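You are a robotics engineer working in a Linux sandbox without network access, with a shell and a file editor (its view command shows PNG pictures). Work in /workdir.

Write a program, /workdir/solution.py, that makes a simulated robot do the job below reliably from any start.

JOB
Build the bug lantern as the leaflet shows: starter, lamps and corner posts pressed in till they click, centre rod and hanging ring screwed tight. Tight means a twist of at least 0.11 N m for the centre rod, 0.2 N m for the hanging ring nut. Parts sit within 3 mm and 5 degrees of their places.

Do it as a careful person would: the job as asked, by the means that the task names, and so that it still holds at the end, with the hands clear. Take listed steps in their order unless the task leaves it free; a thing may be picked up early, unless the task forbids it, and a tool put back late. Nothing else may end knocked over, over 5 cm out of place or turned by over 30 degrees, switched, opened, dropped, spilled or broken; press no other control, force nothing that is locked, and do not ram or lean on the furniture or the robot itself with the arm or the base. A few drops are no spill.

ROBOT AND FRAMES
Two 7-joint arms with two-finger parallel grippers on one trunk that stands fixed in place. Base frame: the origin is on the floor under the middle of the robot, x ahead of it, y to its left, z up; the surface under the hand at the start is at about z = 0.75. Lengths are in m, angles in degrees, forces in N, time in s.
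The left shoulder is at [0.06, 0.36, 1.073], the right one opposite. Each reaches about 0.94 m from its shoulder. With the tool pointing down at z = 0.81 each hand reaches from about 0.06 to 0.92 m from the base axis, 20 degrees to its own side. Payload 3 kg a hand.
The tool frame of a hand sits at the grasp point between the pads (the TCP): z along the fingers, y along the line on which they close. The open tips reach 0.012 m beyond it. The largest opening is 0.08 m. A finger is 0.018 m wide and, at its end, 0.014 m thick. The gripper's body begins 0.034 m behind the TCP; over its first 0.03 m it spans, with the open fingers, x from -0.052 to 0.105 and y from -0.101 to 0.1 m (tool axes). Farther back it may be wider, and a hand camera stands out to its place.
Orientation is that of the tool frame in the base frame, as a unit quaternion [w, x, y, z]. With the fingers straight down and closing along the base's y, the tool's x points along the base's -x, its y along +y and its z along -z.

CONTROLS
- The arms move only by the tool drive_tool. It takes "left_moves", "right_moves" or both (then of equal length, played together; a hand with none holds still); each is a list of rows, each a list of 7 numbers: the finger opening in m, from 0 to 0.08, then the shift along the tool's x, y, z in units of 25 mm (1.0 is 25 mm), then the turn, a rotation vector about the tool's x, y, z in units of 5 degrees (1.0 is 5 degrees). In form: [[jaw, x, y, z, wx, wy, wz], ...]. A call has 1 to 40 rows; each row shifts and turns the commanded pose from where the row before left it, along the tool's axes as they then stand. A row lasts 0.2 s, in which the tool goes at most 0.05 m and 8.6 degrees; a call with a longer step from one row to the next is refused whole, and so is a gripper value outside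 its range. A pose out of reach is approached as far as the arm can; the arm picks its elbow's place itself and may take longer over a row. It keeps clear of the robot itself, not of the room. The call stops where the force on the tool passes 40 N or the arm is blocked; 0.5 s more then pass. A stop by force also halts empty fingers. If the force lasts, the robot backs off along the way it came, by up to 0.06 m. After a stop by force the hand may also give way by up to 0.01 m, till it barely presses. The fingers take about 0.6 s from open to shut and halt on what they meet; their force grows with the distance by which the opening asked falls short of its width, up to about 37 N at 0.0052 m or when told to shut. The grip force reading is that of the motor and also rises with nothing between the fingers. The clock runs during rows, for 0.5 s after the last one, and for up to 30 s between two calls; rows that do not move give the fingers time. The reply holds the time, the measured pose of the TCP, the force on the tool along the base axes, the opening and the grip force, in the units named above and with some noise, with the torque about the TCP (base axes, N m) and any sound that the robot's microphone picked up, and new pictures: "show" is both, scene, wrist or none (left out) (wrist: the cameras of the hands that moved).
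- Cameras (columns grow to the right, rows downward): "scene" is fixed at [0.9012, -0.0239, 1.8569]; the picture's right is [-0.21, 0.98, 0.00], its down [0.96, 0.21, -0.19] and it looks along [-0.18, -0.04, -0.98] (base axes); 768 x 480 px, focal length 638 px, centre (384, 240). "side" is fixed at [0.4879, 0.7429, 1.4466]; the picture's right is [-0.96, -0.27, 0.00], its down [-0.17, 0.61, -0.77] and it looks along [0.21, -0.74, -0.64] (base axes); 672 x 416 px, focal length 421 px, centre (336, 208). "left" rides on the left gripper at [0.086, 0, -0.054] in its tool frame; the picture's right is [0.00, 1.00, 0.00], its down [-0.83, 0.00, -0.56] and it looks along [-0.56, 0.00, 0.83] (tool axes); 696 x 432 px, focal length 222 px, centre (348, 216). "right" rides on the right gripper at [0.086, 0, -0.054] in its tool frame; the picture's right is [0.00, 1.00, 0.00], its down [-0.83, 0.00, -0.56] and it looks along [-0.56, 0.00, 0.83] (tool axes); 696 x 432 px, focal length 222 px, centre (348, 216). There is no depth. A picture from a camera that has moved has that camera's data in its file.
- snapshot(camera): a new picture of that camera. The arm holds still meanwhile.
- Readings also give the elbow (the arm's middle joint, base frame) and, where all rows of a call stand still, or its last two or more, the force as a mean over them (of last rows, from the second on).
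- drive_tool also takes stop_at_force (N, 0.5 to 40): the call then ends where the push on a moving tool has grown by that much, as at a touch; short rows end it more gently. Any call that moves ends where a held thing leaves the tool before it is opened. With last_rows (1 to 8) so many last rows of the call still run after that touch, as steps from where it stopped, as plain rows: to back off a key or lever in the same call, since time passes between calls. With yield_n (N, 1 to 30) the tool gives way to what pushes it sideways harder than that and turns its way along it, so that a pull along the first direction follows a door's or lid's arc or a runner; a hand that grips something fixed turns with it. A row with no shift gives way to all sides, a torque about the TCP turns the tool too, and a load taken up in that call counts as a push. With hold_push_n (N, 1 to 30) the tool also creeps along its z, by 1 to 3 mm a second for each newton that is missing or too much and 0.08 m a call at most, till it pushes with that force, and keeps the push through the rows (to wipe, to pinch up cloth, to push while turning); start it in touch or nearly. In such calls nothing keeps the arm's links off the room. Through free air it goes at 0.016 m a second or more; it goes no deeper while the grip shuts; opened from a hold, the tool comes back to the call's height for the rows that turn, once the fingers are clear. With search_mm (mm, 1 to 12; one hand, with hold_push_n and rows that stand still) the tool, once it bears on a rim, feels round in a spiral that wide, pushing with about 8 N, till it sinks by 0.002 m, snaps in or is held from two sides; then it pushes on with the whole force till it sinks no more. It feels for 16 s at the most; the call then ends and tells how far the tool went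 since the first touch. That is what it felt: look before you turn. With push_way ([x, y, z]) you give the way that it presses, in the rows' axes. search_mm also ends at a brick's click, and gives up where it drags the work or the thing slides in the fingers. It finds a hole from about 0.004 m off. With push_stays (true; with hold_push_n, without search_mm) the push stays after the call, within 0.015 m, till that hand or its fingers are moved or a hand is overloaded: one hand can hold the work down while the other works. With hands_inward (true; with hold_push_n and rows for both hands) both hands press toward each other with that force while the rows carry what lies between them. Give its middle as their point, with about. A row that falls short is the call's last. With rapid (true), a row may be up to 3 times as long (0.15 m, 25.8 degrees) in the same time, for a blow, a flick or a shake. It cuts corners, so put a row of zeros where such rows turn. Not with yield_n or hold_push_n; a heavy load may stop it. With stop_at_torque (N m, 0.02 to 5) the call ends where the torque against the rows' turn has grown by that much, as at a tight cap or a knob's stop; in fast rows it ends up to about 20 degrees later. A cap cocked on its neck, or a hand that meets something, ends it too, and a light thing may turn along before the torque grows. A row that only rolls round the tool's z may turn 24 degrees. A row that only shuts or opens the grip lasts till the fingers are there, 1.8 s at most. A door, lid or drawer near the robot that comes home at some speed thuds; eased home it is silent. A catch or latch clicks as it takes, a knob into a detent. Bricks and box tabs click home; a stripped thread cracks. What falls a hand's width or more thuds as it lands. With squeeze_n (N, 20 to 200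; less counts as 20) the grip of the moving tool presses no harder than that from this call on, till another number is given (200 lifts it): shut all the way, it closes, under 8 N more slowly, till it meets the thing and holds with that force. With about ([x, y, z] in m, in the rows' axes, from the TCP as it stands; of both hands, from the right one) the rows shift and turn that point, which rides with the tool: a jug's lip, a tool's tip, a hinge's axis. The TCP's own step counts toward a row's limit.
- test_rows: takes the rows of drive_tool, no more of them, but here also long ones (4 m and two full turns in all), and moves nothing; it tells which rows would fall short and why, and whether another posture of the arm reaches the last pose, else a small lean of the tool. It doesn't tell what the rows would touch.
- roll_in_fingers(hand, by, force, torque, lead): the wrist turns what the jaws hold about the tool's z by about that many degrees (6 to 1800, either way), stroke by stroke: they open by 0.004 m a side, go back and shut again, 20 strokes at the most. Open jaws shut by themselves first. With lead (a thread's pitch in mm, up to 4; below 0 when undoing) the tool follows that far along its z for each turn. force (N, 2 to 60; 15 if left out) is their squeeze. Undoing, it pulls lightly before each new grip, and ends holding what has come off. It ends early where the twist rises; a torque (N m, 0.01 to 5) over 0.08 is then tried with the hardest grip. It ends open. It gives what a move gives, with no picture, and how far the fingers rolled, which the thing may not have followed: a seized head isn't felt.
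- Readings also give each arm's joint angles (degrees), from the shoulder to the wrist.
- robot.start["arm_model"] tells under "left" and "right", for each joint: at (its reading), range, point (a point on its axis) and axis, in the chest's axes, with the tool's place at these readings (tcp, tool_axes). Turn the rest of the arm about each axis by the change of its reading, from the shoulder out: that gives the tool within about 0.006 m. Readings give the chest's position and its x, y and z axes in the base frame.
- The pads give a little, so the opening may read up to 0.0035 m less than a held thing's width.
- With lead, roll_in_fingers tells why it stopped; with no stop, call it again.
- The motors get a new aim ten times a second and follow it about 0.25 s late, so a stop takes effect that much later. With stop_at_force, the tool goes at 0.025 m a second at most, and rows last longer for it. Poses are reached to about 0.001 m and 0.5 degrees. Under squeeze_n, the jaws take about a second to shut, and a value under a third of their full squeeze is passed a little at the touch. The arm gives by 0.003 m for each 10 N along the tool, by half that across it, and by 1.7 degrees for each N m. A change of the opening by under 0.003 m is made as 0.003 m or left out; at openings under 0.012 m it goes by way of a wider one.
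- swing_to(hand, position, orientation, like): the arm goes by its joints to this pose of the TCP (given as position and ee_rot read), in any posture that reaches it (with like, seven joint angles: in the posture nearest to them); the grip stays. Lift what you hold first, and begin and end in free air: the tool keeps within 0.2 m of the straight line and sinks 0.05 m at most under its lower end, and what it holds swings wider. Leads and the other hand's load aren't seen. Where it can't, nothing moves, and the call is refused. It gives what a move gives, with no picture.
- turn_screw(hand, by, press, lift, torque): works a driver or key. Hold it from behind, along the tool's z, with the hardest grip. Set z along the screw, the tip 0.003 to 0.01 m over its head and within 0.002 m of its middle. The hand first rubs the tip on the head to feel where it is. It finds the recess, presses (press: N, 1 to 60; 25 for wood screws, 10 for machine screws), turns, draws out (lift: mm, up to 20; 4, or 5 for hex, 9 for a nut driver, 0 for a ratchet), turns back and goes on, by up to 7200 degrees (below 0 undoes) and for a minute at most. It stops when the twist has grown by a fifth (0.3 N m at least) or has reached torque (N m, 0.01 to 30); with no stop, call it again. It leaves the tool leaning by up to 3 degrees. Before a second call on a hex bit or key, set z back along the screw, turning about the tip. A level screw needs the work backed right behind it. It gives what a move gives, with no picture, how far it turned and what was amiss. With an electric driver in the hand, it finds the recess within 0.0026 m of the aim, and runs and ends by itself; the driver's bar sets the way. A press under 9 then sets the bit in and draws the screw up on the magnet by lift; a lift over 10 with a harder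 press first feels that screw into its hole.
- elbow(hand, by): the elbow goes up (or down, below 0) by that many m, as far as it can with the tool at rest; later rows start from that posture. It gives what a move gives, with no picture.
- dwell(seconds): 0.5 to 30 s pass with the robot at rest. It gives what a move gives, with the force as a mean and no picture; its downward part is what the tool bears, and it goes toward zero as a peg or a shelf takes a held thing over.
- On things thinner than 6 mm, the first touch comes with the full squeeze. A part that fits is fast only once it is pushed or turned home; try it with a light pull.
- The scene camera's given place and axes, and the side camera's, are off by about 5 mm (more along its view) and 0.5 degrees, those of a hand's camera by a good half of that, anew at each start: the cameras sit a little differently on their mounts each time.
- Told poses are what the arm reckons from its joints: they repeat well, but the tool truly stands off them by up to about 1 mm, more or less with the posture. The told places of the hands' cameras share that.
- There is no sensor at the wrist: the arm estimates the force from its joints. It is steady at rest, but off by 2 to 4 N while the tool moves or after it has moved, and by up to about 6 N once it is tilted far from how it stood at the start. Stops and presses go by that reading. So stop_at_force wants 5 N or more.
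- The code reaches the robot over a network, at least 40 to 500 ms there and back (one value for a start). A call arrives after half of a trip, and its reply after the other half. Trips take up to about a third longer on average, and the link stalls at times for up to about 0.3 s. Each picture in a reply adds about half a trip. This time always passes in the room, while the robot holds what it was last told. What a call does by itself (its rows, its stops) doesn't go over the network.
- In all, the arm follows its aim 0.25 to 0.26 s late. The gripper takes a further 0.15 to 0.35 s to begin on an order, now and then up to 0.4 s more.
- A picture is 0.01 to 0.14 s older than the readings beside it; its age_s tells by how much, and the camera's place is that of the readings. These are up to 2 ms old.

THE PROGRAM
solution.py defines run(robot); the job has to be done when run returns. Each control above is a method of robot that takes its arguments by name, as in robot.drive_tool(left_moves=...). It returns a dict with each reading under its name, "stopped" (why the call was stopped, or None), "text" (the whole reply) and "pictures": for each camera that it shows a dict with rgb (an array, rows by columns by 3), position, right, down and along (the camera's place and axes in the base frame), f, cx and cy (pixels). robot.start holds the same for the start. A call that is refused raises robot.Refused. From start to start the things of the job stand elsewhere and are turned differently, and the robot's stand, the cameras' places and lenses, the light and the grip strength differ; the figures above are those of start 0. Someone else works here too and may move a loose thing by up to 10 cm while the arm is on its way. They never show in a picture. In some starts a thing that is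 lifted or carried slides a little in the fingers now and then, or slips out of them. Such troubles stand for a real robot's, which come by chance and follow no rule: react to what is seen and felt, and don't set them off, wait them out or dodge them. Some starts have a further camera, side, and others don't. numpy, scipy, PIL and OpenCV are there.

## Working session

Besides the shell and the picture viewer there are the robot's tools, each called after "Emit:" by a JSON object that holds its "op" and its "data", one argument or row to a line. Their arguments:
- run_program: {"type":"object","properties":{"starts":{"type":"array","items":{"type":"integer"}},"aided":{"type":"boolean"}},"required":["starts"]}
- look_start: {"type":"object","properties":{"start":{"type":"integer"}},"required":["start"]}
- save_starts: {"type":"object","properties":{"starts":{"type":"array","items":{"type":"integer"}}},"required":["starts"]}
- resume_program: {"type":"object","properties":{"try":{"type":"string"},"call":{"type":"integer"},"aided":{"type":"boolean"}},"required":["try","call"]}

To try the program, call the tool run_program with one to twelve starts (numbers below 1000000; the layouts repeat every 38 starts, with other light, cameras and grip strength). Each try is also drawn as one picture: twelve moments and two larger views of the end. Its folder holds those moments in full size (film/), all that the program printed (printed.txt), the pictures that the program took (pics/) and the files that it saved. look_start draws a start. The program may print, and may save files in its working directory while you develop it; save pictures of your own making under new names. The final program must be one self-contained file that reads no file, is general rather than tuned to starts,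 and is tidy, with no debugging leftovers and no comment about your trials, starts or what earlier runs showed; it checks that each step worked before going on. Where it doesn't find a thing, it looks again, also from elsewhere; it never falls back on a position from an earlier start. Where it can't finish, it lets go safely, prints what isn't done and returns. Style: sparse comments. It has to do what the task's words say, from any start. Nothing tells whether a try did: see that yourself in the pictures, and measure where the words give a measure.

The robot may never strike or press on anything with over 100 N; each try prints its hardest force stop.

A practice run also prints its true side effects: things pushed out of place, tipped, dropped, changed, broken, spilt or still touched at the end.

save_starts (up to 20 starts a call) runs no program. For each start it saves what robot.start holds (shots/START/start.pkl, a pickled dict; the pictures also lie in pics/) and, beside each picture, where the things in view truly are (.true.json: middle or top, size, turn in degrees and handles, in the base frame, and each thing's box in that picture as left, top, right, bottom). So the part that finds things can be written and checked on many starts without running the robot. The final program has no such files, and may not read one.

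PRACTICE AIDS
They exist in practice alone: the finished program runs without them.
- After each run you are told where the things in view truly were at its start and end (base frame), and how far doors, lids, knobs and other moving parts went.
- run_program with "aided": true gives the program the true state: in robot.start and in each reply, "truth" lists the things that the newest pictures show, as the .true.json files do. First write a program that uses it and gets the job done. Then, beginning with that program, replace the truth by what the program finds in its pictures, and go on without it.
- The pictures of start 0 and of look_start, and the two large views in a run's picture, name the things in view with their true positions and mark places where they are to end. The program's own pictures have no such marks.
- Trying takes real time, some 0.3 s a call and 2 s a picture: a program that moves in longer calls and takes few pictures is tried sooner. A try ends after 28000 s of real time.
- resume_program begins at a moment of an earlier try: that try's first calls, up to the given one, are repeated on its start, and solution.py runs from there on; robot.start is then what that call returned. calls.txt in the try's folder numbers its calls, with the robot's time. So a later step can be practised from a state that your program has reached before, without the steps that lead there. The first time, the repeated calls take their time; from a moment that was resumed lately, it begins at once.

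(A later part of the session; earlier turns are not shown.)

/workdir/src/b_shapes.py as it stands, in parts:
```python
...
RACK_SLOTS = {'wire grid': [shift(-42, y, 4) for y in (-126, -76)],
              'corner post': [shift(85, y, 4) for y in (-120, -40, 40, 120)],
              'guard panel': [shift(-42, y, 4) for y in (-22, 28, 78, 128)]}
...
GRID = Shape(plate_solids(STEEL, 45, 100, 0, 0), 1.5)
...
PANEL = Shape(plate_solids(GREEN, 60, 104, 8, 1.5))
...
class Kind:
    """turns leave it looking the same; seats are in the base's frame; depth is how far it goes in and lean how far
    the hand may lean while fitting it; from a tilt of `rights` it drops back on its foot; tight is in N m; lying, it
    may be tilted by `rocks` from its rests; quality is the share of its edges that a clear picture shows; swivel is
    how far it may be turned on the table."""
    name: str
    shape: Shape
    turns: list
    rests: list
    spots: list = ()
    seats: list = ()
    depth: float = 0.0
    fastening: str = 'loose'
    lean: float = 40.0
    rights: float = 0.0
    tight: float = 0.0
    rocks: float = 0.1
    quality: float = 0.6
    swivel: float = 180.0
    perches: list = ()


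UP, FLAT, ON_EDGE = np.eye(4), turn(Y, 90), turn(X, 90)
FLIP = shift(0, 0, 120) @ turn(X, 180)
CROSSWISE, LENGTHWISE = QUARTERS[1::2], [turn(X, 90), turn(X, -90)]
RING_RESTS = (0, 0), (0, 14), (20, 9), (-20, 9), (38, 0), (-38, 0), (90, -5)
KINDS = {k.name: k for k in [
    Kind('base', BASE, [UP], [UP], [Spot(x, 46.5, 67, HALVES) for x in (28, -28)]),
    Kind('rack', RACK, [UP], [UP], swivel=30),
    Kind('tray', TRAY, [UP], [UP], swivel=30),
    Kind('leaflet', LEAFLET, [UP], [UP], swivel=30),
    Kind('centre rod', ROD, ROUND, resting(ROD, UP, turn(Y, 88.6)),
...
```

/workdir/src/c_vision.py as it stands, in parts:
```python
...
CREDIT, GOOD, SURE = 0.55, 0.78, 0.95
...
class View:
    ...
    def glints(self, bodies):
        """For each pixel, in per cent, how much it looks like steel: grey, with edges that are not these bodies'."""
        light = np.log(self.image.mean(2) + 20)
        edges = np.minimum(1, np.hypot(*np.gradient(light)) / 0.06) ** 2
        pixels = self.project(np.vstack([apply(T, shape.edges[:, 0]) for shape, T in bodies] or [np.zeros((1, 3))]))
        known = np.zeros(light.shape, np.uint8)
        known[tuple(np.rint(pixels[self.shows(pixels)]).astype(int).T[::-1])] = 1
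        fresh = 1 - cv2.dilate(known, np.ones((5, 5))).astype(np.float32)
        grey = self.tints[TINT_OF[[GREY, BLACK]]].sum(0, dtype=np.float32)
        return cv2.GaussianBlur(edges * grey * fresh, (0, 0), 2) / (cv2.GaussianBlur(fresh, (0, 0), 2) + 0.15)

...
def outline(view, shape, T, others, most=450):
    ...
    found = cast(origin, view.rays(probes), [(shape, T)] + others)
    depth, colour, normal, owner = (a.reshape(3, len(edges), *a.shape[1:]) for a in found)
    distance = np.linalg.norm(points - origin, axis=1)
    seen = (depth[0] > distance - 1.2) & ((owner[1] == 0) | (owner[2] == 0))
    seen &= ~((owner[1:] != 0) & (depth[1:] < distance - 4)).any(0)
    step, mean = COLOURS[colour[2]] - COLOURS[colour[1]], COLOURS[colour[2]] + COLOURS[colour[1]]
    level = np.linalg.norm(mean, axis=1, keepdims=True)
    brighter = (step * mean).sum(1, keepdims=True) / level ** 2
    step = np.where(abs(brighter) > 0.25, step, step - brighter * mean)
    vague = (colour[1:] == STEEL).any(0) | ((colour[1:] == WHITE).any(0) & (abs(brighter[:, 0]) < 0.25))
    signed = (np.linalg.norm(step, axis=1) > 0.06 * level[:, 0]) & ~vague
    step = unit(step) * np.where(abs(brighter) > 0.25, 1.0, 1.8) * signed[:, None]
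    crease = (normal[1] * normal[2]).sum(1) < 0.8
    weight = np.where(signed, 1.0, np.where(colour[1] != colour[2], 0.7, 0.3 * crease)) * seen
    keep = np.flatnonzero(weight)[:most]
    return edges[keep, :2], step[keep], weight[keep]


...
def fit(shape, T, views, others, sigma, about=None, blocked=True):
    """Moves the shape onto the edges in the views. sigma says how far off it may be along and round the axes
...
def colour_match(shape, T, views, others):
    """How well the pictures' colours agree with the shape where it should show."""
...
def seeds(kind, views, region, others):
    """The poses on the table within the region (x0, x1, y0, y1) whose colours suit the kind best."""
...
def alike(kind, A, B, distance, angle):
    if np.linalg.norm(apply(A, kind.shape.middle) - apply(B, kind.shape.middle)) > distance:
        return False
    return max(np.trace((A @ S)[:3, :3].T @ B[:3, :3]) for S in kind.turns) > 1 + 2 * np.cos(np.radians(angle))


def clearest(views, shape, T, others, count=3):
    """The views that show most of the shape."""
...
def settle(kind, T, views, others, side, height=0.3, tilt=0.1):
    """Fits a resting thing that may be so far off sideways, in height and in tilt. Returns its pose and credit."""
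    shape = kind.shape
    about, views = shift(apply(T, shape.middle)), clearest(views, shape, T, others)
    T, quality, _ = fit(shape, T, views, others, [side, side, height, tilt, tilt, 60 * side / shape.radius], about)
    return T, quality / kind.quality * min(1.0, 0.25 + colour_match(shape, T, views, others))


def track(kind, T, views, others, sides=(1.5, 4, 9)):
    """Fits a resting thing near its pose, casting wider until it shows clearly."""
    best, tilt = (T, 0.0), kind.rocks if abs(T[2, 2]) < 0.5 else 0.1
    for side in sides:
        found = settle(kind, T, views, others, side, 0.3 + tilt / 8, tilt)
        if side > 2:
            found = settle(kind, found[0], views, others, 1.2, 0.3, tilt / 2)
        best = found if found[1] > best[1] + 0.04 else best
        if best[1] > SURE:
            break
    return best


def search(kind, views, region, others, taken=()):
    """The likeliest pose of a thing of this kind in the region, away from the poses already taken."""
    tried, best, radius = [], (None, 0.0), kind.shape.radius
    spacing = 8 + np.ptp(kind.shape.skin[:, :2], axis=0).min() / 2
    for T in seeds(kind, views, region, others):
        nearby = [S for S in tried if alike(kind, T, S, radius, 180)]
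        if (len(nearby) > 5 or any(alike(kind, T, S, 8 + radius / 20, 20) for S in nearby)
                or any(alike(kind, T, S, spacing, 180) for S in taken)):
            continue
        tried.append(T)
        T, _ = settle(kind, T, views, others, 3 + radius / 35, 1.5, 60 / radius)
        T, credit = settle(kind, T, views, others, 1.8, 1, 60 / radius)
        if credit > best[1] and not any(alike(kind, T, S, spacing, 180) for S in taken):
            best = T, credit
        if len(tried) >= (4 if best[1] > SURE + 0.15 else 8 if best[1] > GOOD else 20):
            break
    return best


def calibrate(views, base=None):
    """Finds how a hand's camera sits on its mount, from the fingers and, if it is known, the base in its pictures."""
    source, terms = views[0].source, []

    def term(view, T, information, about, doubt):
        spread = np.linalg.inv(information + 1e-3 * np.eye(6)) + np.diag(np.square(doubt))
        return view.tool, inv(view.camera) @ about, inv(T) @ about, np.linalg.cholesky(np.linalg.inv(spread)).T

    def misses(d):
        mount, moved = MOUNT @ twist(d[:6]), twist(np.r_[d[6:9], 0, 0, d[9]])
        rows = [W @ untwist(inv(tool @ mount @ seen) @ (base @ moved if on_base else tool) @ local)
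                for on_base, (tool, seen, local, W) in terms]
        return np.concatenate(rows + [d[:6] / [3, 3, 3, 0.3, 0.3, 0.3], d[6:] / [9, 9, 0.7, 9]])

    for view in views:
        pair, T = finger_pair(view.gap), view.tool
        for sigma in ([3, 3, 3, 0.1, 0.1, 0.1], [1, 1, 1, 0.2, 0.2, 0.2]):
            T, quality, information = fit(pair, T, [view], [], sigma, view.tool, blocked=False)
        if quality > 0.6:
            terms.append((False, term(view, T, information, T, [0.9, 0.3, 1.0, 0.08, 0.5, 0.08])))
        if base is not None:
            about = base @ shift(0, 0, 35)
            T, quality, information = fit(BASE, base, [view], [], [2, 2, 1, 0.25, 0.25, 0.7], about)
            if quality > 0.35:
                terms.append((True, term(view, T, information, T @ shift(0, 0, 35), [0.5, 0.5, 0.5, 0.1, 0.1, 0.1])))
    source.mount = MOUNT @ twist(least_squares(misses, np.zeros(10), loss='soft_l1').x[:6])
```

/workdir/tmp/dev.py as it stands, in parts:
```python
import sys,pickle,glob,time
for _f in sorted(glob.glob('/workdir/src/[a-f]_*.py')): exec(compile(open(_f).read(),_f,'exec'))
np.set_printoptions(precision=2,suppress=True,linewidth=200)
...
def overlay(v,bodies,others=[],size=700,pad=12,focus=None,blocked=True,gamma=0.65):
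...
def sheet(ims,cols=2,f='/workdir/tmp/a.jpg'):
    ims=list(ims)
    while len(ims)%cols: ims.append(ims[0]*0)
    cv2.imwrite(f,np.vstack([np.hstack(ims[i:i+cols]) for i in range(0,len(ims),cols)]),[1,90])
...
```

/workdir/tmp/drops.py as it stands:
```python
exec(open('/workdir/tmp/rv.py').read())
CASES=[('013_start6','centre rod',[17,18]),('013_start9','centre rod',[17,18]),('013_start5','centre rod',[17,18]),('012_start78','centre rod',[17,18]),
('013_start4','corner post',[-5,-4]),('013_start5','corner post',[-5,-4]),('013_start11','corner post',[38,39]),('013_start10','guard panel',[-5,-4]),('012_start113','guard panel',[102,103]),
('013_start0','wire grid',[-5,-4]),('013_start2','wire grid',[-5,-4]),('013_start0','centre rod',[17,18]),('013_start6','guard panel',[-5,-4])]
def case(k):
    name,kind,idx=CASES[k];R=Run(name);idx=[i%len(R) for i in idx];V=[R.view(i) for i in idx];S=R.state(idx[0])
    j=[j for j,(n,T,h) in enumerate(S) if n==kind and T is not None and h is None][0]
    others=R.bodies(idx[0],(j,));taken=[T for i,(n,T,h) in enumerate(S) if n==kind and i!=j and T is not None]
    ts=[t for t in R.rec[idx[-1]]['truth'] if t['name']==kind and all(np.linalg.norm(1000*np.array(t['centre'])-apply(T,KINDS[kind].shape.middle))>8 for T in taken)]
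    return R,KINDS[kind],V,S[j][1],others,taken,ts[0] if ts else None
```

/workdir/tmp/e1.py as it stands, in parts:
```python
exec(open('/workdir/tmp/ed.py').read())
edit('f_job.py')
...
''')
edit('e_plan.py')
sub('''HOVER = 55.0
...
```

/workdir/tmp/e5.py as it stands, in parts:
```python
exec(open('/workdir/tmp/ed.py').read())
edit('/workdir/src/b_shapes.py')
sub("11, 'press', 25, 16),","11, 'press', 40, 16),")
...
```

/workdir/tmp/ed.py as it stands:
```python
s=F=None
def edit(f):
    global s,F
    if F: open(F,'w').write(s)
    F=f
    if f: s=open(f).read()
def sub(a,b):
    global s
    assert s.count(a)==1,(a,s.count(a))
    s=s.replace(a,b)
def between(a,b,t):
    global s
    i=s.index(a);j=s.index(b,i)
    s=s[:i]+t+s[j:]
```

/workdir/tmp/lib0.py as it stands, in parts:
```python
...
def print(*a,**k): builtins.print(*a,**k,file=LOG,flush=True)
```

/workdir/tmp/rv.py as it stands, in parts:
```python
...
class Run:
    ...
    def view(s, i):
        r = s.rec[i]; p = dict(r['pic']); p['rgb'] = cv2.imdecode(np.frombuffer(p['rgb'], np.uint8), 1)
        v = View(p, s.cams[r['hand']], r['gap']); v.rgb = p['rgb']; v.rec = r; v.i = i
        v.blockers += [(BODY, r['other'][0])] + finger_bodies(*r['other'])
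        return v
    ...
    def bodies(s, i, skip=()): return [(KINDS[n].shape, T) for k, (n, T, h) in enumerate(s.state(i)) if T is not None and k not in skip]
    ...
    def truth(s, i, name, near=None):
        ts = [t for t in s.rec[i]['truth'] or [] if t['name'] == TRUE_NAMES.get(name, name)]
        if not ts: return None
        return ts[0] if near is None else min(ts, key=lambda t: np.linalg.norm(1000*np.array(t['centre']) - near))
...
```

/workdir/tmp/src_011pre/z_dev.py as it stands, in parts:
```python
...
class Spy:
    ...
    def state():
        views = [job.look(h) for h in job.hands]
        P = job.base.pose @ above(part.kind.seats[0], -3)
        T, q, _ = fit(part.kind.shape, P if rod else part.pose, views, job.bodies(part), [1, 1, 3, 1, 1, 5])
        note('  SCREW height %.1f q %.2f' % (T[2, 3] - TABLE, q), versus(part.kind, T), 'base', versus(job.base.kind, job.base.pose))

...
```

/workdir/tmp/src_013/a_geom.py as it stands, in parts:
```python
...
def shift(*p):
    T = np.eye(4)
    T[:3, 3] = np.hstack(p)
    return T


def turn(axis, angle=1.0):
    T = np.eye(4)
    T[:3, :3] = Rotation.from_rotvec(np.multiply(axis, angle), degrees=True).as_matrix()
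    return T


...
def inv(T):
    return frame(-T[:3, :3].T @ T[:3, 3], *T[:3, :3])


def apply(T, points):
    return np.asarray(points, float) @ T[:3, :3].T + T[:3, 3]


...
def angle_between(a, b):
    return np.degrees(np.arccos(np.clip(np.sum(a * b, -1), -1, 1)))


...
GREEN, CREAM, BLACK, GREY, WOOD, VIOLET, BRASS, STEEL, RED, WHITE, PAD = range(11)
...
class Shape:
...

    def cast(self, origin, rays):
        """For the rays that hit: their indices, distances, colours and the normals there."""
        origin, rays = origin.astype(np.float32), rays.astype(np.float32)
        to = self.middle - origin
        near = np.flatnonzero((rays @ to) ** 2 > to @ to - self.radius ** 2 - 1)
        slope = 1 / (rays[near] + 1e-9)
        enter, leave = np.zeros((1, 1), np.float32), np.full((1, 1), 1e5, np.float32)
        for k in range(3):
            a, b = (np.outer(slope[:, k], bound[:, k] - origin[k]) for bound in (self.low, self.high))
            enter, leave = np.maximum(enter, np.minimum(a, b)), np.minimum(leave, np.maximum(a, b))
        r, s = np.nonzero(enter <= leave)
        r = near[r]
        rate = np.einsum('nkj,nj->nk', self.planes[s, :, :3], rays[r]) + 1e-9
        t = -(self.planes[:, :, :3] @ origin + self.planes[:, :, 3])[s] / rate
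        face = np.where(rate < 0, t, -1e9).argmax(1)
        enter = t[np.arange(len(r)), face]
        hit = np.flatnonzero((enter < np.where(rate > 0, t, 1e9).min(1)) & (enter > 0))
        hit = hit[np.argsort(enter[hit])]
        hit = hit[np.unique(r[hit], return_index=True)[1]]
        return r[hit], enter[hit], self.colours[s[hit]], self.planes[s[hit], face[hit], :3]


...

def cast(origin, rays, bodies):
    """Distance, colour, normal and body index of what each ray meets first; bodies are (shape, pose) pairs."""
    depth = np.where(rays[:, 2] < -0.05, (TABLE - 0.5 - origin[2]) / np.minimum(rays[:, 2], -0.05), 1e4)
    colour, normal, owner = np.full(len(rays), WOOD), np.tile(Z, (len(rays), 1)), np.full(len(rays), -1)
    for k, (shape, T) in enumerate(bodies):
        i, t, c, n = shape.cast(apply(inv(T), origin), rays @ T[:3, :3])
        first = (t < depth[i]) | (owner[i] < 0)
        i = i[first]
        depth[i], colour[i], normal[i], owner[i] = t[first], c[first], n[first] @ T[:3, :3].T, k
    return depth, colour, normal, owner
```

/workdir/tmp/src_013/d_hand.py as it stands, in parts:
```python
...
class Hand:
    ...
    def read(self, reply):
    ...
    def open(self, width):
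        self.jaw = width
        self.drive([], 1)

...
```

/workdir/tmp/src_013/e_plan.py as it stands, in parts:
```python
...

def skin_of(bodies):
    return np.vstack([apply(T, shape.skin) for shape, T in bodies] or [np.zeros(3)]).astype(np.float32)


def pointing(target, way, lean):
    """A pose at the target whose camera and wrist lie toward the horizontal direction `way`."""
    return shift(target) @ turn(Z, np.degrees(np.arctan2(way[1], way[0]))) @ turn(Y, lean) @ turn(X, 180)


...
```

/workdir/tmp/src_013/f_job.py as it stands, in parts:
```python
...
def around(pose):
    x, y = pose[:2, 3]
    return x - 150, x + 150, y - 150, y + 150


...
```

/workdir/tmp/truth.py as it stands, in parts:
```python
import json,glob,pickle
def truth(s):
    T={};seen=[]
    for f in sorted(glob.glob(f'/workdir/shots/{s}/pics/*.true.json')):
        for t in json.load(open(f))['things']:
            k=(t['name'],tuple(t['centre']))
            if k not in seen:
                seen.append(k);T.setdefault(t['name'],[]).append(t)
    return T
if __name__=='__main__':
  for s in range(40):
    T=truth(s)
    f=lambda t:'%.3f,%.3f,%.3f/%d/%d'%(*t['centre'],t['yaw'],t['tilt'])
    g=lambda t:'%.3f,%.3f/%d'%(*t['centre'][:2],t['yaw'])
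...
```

View /workdir/tmp/a.jpg

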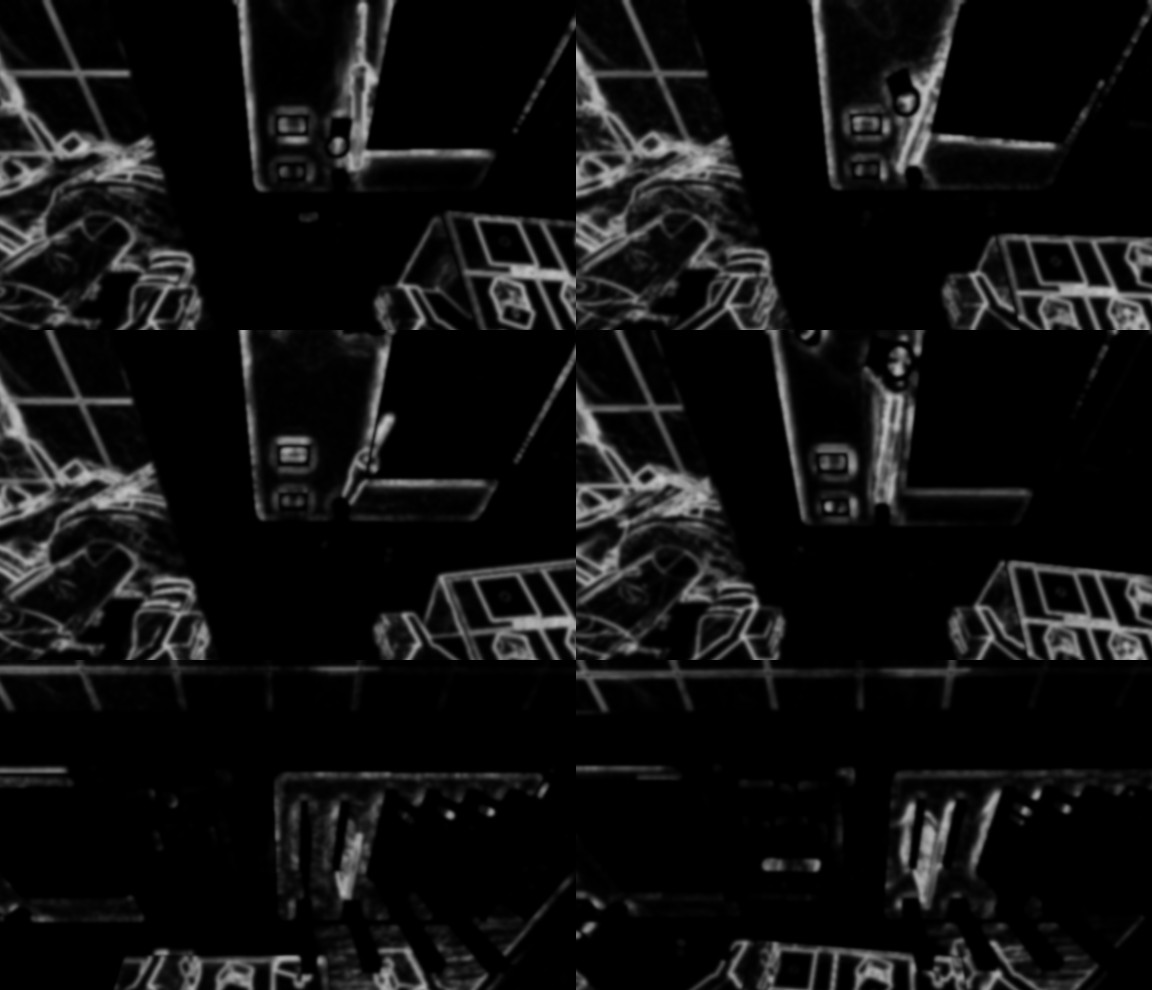

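```bash
cd /workdir/src; cat > /tmp/e2.py <<'E'
exec(open('/workdir/tmp/ed.py').read())
edit('c_vision.py')
sub("np.ones((5, 5))).astype","np.ones((7, 7))).astype")
sub("(0, 0), 2) + 0.15)","(0, 0), 2) + 0.3)")
between("def track(","def calibrate(",'''def track(kind, T, views, others, sides=(1.5, 4, 9)):
    """Fits a resting thing near its pose, casting wider until it shows clearly."""
    best, tilt = (T, 0.0), kind.rocks if T[2, 2] < 0.999 else 0.1
    for side in sides:
        found = settle(kind, T, views, others, side, 0.3 + tilt * kind.shape.radius / 200, tilt)
        if side > 2:
            found = settle(kind, found[0], views, others, 1.2, 0.3, tilt / 2)
        best = found if found[1] > best[1] + 0.04 else best
        if best[1] > SURE:
            break
    return best


def search(kind, views, region, others, taken=()):
    """The likeliest pose of a thing of this kind in the region, away from the poses already taken."""
    tried, best, radius, solid = [], (None, 0.0), kind.shape.radius, skin_of(others)
    spacing = 8 + np.ptp(kind.shape.skin[:, :2], axis=0).min() / 2
    sigmas = [(5, 6, 6), (3, 3, 3), (1.5, 1.5, 1.5)] if kind.propped else [(3 + radius / 35, 1.5, 60 / radius), (1.8, 1, 60 / radius)]
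    for T in seeds(kind, views, region, others):
        nearby = [S for S in tried if alike(kind, T, S, radius, 180)]
        if (len(nearby) > 5 + 6 * kind.propped or any(alike(kind, T, S, 8 + radius / 20, 20 - 10 * kind.propped) for S in nearby)
                or any(alike(kind, T, S, spacing, 180) for S in taken)):
            continue
        tried.append(T)
        for sigma in sigmas:
            T, credit = settle(kind, T, views, others, *sigma)
        credit *= 1 - min(0.5, kind.shape.holds(apply(inv(T), solid), 2.5) / 60)
        if credit > best[1] and not any(alike(kind, T, S, spacing, 180) for S in taken):
            best = T, credit
        if len(tried) >= (4 if best[1] > SURE + 0.15 else 8 if best[1] > GOOD else 20):
            break
    return best


''')
edit('a_geom.py')
sub('''    def cast(self, origin, rays):''','''    def holds(self, points, depth):
        """How many of the points lie so deep inside."""
        near = points[np.linalg.norm(points - self.middle, axis=1) < self.radius]
        return sum(((near @ p[:, :3].T + p[:, 3]).max(1) < -depth).sum() for p in self.planes)

    def cast(self, origin, rays):''')
sub('''def cast(origin, rays, bodies):''','''def skin_of(bodies):
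    return np.vstack([apply(T, shape.skin) for shape, T in bodies] or [np.zeros(3)]).astype(np.float32)


def cast(origin, rays, bodies):''')
edit('e_plan.py')
between("def skin_of(","def pointing(","")
edit('b_shapes.py')
sub('''    perches: list = ()
''','''    perches: list = ()
    propped: bool = False

    @functools.cached_property
    def fallen(self):
        return replace(self, rests=self.perches, rocks=4, propped=True)
''')
edit(None)
E
python3 /tmp/e2.py; cd ../tmp; cat > t72.py <<'E'
exec(open('/workdir/tmp/drops.py').read())
ims=[]
for k in map(int,sys.argv[1:]):
    R,kind,V,T0,others,taken,t=case(k)
    print(CASES[k],t and (t['centre'],t['tilt'],t['yaw']))
    best=(None,0)
    for K in (kind,kind,kind.fallen,kind.fallen):
        t0=time.time();T,c=search(K,V,around(T0),others,taken)
        if T is None: print('   none');continue
        print('   ',K.propped,'%.2f'%c,apply(T,kind.shape.middle)-(1000*np.array(t['centre']) if t else 0),'tilt %.0f'%angle_between(T[:3,2],Z),'holds',kind.shape.holds(apply(inv(T),skin_of(others)),2.5),'%.1fs'%(time.time()-t0),flush=True)
        best=max(best,(T,c),key=lambda b:b[1])
    ims.append(overlay(V[0],[(kind.shape,best[0])],others,size=380,pad=25))
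sheet(ims,4,'/workdir/tmp/%s.jpg'%('a' if sys.argv[1]=='0' else 'b'))
E
export OMP_NUM_THREADS=1; python3 t72.py 0 1 2 3 11 9 10 > o1.txt 2>&1 & python3 t72.py 4 5 6 7 8 12 > o2.txt 2>&1; wait; cat o1.txt o2.txt
```

```text
('013_start6', 'centre rod', [17, 18]) ([0.714, -0.217, 0.763], 89, -47.0)
    False 1.21 [-0.44 -0.84 -1.27] tilt 88 holds 0 1.5s
    False 1.21 [-0.45 -0.86 -1.28] tilt 88 holds 0 1.2s
    True 1.21 [-0.5  -0.85 -1.26] tilt 88 holds 0 2.6s
    True 1.22 [-0.37 -0.84 -1.26] tilt 88 holds 0 2.6s
('013_start9', 'centre rod', [17, 18]) ([0.723, -0.272, 0.763], 88, -102.0)
    False 0.92 [-1.09 -1.   -2.44] tilt 87 holds 0 1.9s
    False 0.91 [-0.93 -0.99 -2.48] tilt 87 holds 0 2.0s
    True 0.85 [-1.16 -0.88 -2.38] tilt 86 holds 3 3.8s
    True 0.79 [-0.91 -0.48  8.06] tilt 82 holds 0 3.7s
('013_start5', 'centre rod', [17, 18]) ([0.749, -0.178, 0.826], 48, 6.0)
    False 0.41 [-75.87  23.1  -67.43] tilt 89 holds 15 3.7s
    False 0.47 [-84.97  23.29 -67.9 ] tilt 89 holds 15 3.5s
    True 0.55 [-30.93   1.96   4.66] tilt 23 holds 0 6.2s
    True 0.61 [-22.39  -9.5    1.29] tilt 25 holds 0 6.1s
('012_start78', 'centre rod', [17, 18]) ([0.697, -0.283, 0.763], 88, -96.0)
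    False 0.96 [ 2.08 -0.51 -3.06] tilt 88 holds 4 1.9s
    False 0.91 [ 2.07 -0.53 -3.12] tilt 88 holds 7 1.8s
    True 0.83 [41.61 -2.29  6.81] tilt 80 holds 1 3.7s
    True 0.86 [ 2.08 -0.5  -3.41] tilt 88 holds 10 3.5s
('013_start0', 'centre rod', [17, 18]) ([0.805, -0.325, 0.834], 0, 17.0)
    False 0.56 [-90.66  21.6  -74.43] tilt 89 holds 0 3.7s
    False 1.14 [ 1.21  0.61 -3.34] tilt 1 holds 0 2.3s
    True 0.66 [ 79.56 153.82 -24.2 ] tilt 50 holds 0 5.8s
    True 0.65 [-29.41 107.47 -62.11] tilt 93 holds 0 5.7s
('013_start0', 'wire grid', [-5, -4]) ([0.668, 0.201, 0.804], 4, 0.0)
    False 0.81 [11.87 -1.91  0.07] tilt 3 holds 0 3.5s
    False 0.76 [-8.77 -3.65 -3.96] tilt 1 holds 0 4.1s
    True 0.93 [ -4.55 -24.24   4.13] tilt 157 holds 0 3.5s
    True 1.02 [ -1.08 -23.43   3.8 ] tilt 158 holds 0 3.4s
('013_start2', 'wire grid', [-5, -4]) ([0.668, 0.203, 0.804], 0, 0.0)
    False 0.50 [-43.06   6.25  -0.05] tilt 0 holds 0 2.7s
    False 0.64 [-8.62 98.88 -4.39] tilt 3 holds 0 3.8s
    True 1.16 [  0.31 -18.46   3.63] tilt 159 holds 0 2.4s
    True 1.14 [ -7.93 -18.45   3.57] tilt 159 holds 0 2.5s
('013_start4', 'corner post', [-5, -4]) ([0.797, 0.347, 0.764], 90, -140.0)
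    False 1.16 [-0.37  1.22 -0.53] tilt 90 holds 0 1.4s
    False 1.12 [-0.24  1.21 -1.12] tilt 90 holds 0 1.3s
    True 1.17 [-0.36  1.28 -0.11] tilt 91 holds 0 2.4s
    True 1.16 [-0.36  1.32 -0.37] tilt 90 holds 0 2.3s
('013_start5', 'corner post', [-5, -4]) ([0.755, 0.482, 0.764], 90, -80.0)
    False 1.30 [ 0.42 -0.97 -1.35] tilt 90 holds 0 1.3s
    False 1.29 [ 0.69 -0.95 -1.42] tilt 90 holds 0 1.3s
    True 1.33 [ 0.96 -0.92 -0.98] tilt 90 holds 0 2.4s
    True 1.33 [ 1.   -0.94 -1.11] tilt 90 holds 0 2.3s
('013_start11', 'corner post', [38, 39]) ([0.885, 0.351, 0.766], 96, 97.0)
    False 0.74 [ 0.6  -0.6  -5.43] tilt 90 holds 3 4.7s
    False 0.79 [ 1.01 -0.55 -5.61] tilt 90 holds 3 2.3s
    True 0.80 [-7.1  -0.81  0.43] tilt 83 holds 0 4.2s
    True 0.40 [-85.14  71.04  45.21] tilt 153 holds 0 7.8s
('013_start10', 'guard panel', [-5, -4]) ([0.677, 0.294, 0.804], 19, 0.0)
    False 0.71 [10.53 62.55  1.16] tilt 1 holds 0 3.5s
    False 0.44 [-46.41  62.96   1.04] tilt 2 holds 0 3.3s
    True 0.98 [-0.39  0.04 -2.51] tilt 161 holds 0 4.3s
    True 0.96 [-0.37 -0.03 -2.23] tilt 161 holds 0 4.4s
('012_start113', 'guard panel', [102, 103]) ([0.708, 0.306, 0.772], 90, -1.0)
    False 0.69 [  2.04  -4.21 -10.12] tilt 90 holds 0 4.9s
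    False 0.68 [  2.1   -4.53 -10.53] tilt 90 holds 0 4.8s
    True 0.79 [ 0.6  -3.06 -5.9 ] tilt 88 holds 0 3.9s
    True 0.79 [-0.29 -0.96 -4.06] tilt 90 holds 0 3.8s
('013_start6', 'guard panel', [-5, -4]) ([0.666, 0.358, 0.806], 0, 0.0)
    False 1.18 [-0.73 -1.25 -1.1 ] tilt 0 holds 0 2.2s
    False 1.18 [-0.72 -1.2  -0.93] tilt 0 holds 0 1.9s
    True 0.60 [15.59 14.73 -1.13] tilt 160 holds 0 7.8s
    True 0.78 [  0.31 -21.05  -0.42] tilt 159 holds 0 7.7s
```

```bash
cd /workdir/tmp; cat > t73.py <<'E'
exec(open('/workdir/tmp/drops.py').read())
ims=[]
R,kind,V,T0,others,taken,t=case(10)
T,c=search(kind.fallen,V,around(T0),others,taken)
rack=R.state(V[0].i)[1][1];S=rack@RACK_SLOTS['wire grid'][1];S=min((rack@s for s in RACK_SLOTS['wire grid']),key=lambda P:abs(P[1,3]-203))
print(c,[settle(kind,S,[v],others,1.2,1.2,.8)[1] for v in V],settle(kind,S,V,others,1.2,1.2,.8)[1])
for v in V:
    for P in (T,S): ims.append(overlay(v,[(GRID,P)],others,size=380,pad=25))
R,kind,V,T0,others,taken,t=case(8)
T,c=search(kind.fallen,V,around(T0),others,taken)
S=shift(708,306,771.5)@turn(Z,-1)@ON_EDGE@shift(-PANEL.middle)
S2,c2=settle(kind,S,V,others,1,1,1);print(c,c2,apply(S2,PANEL.middle),apply(T,PANEL.middle), fit(PANEL,S2,V,others,[.1]*6)[1],colour_match(PANEL,S2,V,others))
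for v in V:
    for P in (T,S2): ims.append(overlay(v,[(PANEL,P)],others,size=380,pad=10))
sheet(ims,4)
E
OMP_NUM_THREADS=1 python3 t73.py
```

```text
1.1577034094013148 [np.float64(1.1672393677888357), np.float64(1.1519317745770437)] 1.1114593116199671
0.7864348195459128 0.7461177738847828 [707.08 306.15 770.24] [708.57 302.99 766.24] 0.43780817298254204 0.8922443181818185
```

View /workdir/tmp/a.jpg

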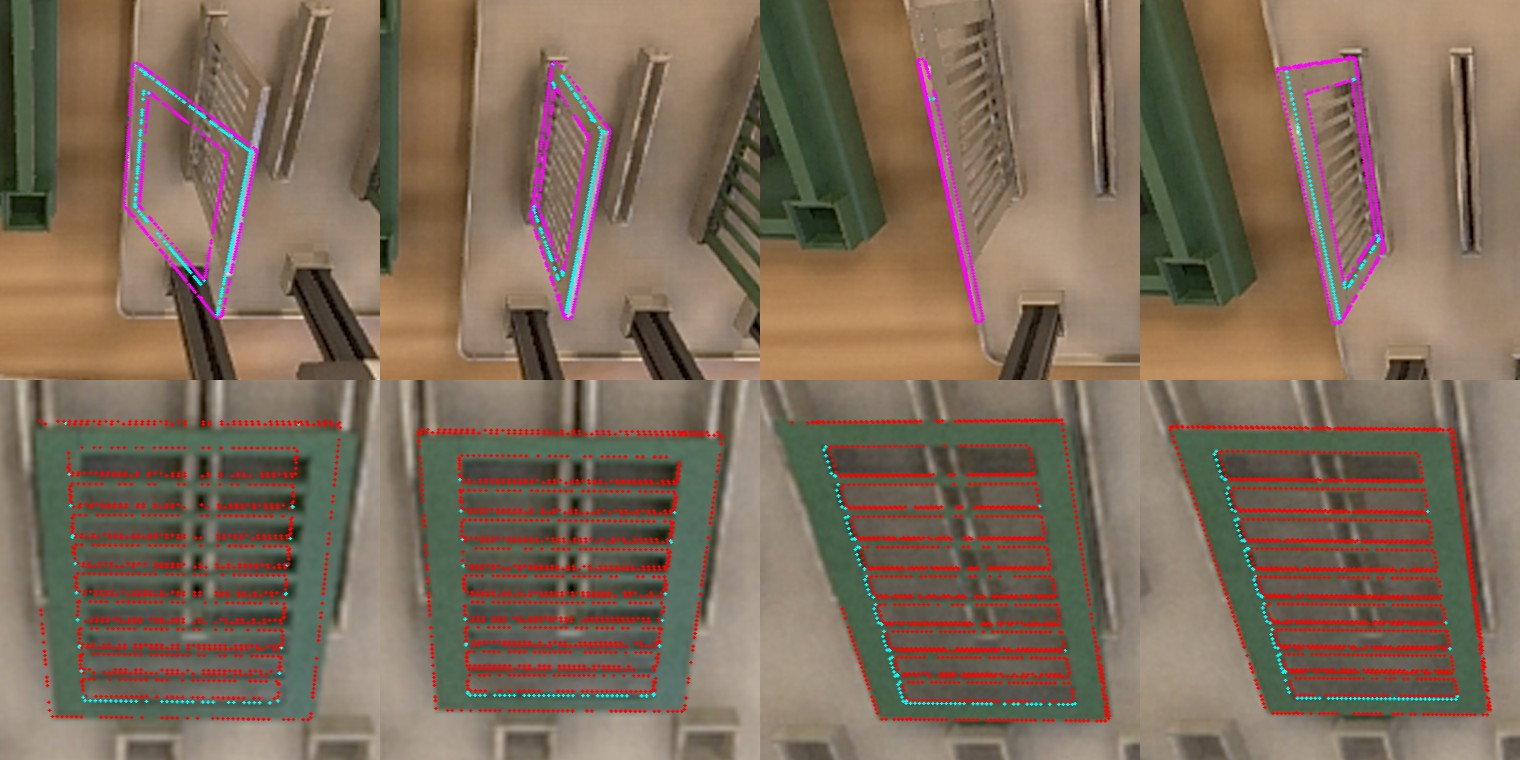

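```bash
cd /workdir/src; cat > /tmp/e3.py <<'E'
exec(open('/workdir/tmp/ed.py').read())
edit('c_vision.py')
sub('''    step = np.where(abs(brighter) > 0.25, step, step - brighter * mean)
''','''    by_hue = (abs(brighter) < 0.25) | ((colour[1:] == GREEN).any(0) & (colour[1:] == GREY).any(0))[:, None]
    step = step - by_hue * brighter * mean
''')
sub("np.where(abs(brighter) > 0.25, 1.0, 1.8)","np.where(by_hue, 1.8, 1.0)")
sub("def search(kind, views, region, others, taken=()):","def search(kind, views, region, others, taken=(), hints=()):")
sub("    for T in seeds(kind, views, region, others):","    for T in [*hints, *seeds(kind, views, region, others)]:")
sub('''/ 60)
''','''/ 60)
        if kind.propped and credit > best[1]:
            credit = (credit + min(settle(kind, T, [view], others, 0.5)[1] for view in clearest(views, kind.shape, T, others))) / 2
''')
edit('b_shapes.py')
sub("rests=self.perches,","rests=[*self.rests, *self.perches],")
edit(None)
E
python3 /tmp/e3.py; cd ../tmp; sed -i 's/\[17,18\]/[17,18,19,20]/g; s/\[-5,-4\]/[-5,-4,-3,-1]/g' drops.py; sed -i "s/'centre rod',\[17,18,19,20\]),$/'centre rod',[17,18]),/" drops.py
sed -i 's/for K in (kind,kind,kind.fallen,kind.fallen)/for K in (kind.fallen,)*3/; s/T,c=search(K,V,around(T0),others,taken)/T,c=search(K,V,around(T0),others,taken,[above(T0,754-T0[2,3])])/' t72.py
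export OMP_NUM_THREADS=1; python3 t72.py 0 1 2 3 11 9 10 > o1.txt 2>&1 & python3 t72.py 4 5 6 7 8 12 > o2.txt 2>&1; wait; cat o1.txt o2.txt
```

```text
('013_start6', 'centre rod', [17, 18, 19, 20]) ([0.714, -0.217, 0.763], 89, -47.0)
    True 1.20 [-0.32 -0.81 -1.3 ] tilt 88 holds 0 6.5s
    True 1.19 [-0.27 -0.82 -1.27] tilt 88 holds 0 4.8s
    True 1.18 [-0.32 -0.81 -1.35] tilt 88 holds 0 4.3s
('013_start9', 'centre rod', [17, 18, 19, 20]) ([0.723, -0.272, 0.763], 88, -102.0)
    True 0.93 [-1.49 -0.92 -1.89] tilt 87 holds 0 6.8s
    True 0.82 [0.07 0.88 2.57] tilt 91 holds 0 6.1s
    True 0.94 [-1.26 -1.02 -2.06] tilt 87 holds 0 6.2s
('013_start5', 'centre rod', [17, 18, 19, 20]) ([0.749, -0.178, 0.826], 48, 6.0)
    True 0.62 [-9.48  0.59  6.09] tilt 37 holds 0 11.5s
    True 1.15 [ 0.9  -0.47 -1.23] tilt 47 holds 0 4.6s
    True 1.16 [ 0.91 -0.47 -1.28] tilt 47 holds 0 8.9s
('012_start78', 'centre rod', [17, 18]) ([0.697, -0.283, 0.763], 88, -96.0)
    True 0.89 [ 2.01 -0.5  -3.32] tilt 88 holds 9 4.2s
    True 0.92 [ 2.08 -0.55 -3.13] tilt 88 holds 7 4.0s
    True 0.89 [ 2.03 -0.57 -3.18] tilt 88 holds 8 4.0s
('013_start0', 'centre rod', [17, 18, 19, 20]) ([0.805, -0.325, 0.834], 0, 17.0)
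    True 1.09 [ 0.87  0.87 -1.88] tilt 1 holds 0 5.9s
    True 1.08 [ 0.73  0.81 -1.63] tilt 1 holds 0 5.6s
    True 1.10 [ 0.83  0.89 -1.71] tilt 1 holds 0 5.6s
('013_start0', 'wire grid', [-5, -4, -3, -1]) ([0.668, 0.201, 0.804], 4, 0.0)
    True 1.02 [-0.57  0.3   1.18] tilt 6 holds 0 5.5s
    True 1.02 [-0.61  0.41  0.98] tilt 6 holds 0 5.5s
    True 1.04 [-0.65  0.3   1.2 ] tilt 6 holds 0 5.5s
('013_start2', 'wire grid', [-5, -4, -3, -1]) ([0.668, 0.203, 0.804], 0, 0.0)
    True 1.17 [ 0.36  0.07 -0.06] tilt 0 holds 0 3.8s
    True 1.18 [ 0.24  0.06 -0.08] tilt 0 holds 0 3.7s
    True 1.16 [ 0.17  0.07 -0.11] tilt 0 holds 0 3.6s
('013_start4', 'corner post', [-5, -4, -3, -1]) ([0.797, 0.347, 0.764], 90, -140.0)
    True 1.10 [-0.26  0.95 -1.63] tilt 90 holds 0 5.5s
    True 1.10 [-0.31  1.04 -1.5 ] tilt 90 holds 0 6.2s
    True 1.10 [-0.37  1.17 -1.4 ] tilt 90 holds 0 4.0s
('013_start5', 'corner post', [-5, -4, -3, -1]) ([0.755, 0.482, 0.764], 90, -80.0)
    True 1.27 [ 0.38 -0.84 -1.39] tilt 90 holds 0 4.4s
    True 1.25 [ 0.54 -0.8  -1.25] tilt 90 holds 0 4.2s
    True 1.26 [ 0.51 -0.9  -1.23] tilt 90 holds 0 4.1s
('013_start11', 'corner post', [38, 39]) ([0.885, 0.351, 0.766], 96, 97.0)
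    True 0.94 [0.84 0.26 0.53] tilt 96 holds 0 6.0s
    True 0.46 [-3.06 -9.68  3.84] tilt 97 holds 2 9.5s
    True 0.51 [-99.8   84.01  41.03] tilt 9 holds 7 8.9s
('013_start10', 'guard panel', [-5, -4, -3, -1]) ([0.677, 0.294, 0.804], 19, 0.0)
    True 0.78 [-0.49  0.01 -0.83] tilt 161 holds 0 13.0s
    True 0.69 [-0.24 17.47  1.51] tilt 4 holds 0 14.4s
    True 0.78 [-0.48  0.04 -0.95] tilt 161 holds 0 14.8s
('012_start113', 'guard panel', [102, 103]) ([0.708, 0.306, 0.772], 90, -1.0)
    True 1.06 [-0.33 -0.08 -0.94] tilt 90 holds 0 5.1s
    True 1.06 [-0.37  0.01 -0.78] tilt 90 holds 0 4.9s
    True 1.06 [-0.22 -0.29 -1.33] tilt 90 holds 0 4.8s
('013_start6', 'guard panel', [-5, -4, -3, -1]) ([0.666, 0.358, 0.806], 0, 0.0)
    True 0.84 [-1.28 -1.72  0.74] tilt 0 holds 0 6.3s
    True 0.86 [-0.86 -1.56 -0.94] tilt 0 holds 0 6.1s
    True 0.86 [-0.82 -1.58 -0.69] tilt 0 holds 0 6.3s
```

```bash
cd /workdir/tmp; sed -i "s#glob.glob('/workdir/src/\[a-f\]_\*.py')#glob.glob(os.environ.get('SRC','/workdir/src')+'/[a-f]_*.py')#; s/^import sys,pickle,glob,time/import sys,pickle,glob,time,os/" dev.py; cat > t74.py <<'E'
exec(open('/workdir/tmp/rv.py').read())
out={}
for name in ['012_start%d'%n for n in (80,81,82,85,90,98,103,104)]:
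    R=Run(name)
    for i in range(16,len(R)):
        S=R.state(i);r=R.rec[i];tool=1000*np.array(r['pic']['position']);done=set()
        for j,(n,T,h) in enumerate(S):
            if T is None or (n,h) not in (('roof',None),('guard panel','rack'),('guard panel',r['hand']),('guard panel','base')) or n in done: continue
            if np.linalg.norm((T[:3,3]-tool)[:2])>(170 if n=='roof' else 120) or (i%3 and n!='roof' and h!='rack'): continue
            done.add(n);v=R.view(i);kind=KINDS[n];P,c=settle(kind,T,[v],R.bodies(i,(j,)),1.5,0.8,0.5)
            t=R.truth(i,n,apply(P,kind.shape.middle))
            if t: out.setdefault((n,'hand' if h==r['hand'] else h),[]).append([c,*(apply(P,kind.shape.middle)-1000*np.array(t['centre']))])
for k,v in out.items():
    v=np.array(v);print(k,len(v),'credit pct',np.percentile(v[:,0],[5,25,50,75]),'err med',np.median(v[:,1:],0),'abs90',np.percentile(abs(v[:,1:]),90,axis=0))
E
export OMP_NUM_THREADS=1; SRC=/workdir/tmp/src_013 python3 t74.py > o1.txt 2>&1 & python3 t74.py > o2.txt 2>&1; wait; cat o1.txt; echo; cat o2.txt
```

```text
('roof', None) 185 credit pct [0.   0.69 0.88 1.03] err med [ 0.77 -0.02  0.22] abs90 [3.4  9.38 1.22]
('guard panel', 'rack') 75 credit pct [1.   1.11 1.17 1.26] err med [-0.11 -0.02 -0.21] abs90 [1.13 1.03 0.66]
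('guard panel', 'base') 34 credit pct [0.   0.   0.   1.24] err med [ 0.15 -0.28 -0.11] abs90 [1.96 2.06 0.89]
('guard panel', 'hand') 5 credit pct [1.2  1.27 1.3  1.31] err med [-1.    0.33  0.89] abs90 [3.42 1.21 2.6 ]

('roof', None) 185 credit pct [0.   0.77 0.97 1.03] err med [ 0.86  0.11 -0.05] abs90 [1.76 9.09 0.82]
('guard panel', 'rack') 75 credit pct [0.91 1.09 1.15 1.23] err med [ 0.01  0.07 -0.24] abs90 [1.13 0.95 0.68]
('guard panel', 'base') 34 credit pct [0.   0.   0.   1.24] err med [ 0.14 -0.28 -0.09] abs90 [1.96 2.06 0.89]
('guard panel', 'hand') 5 credit pct [1.2  1.27 1.28 1.31] err med [-1.27  0.34  0.85] abs90 [3.45 1.22 2.61]
```

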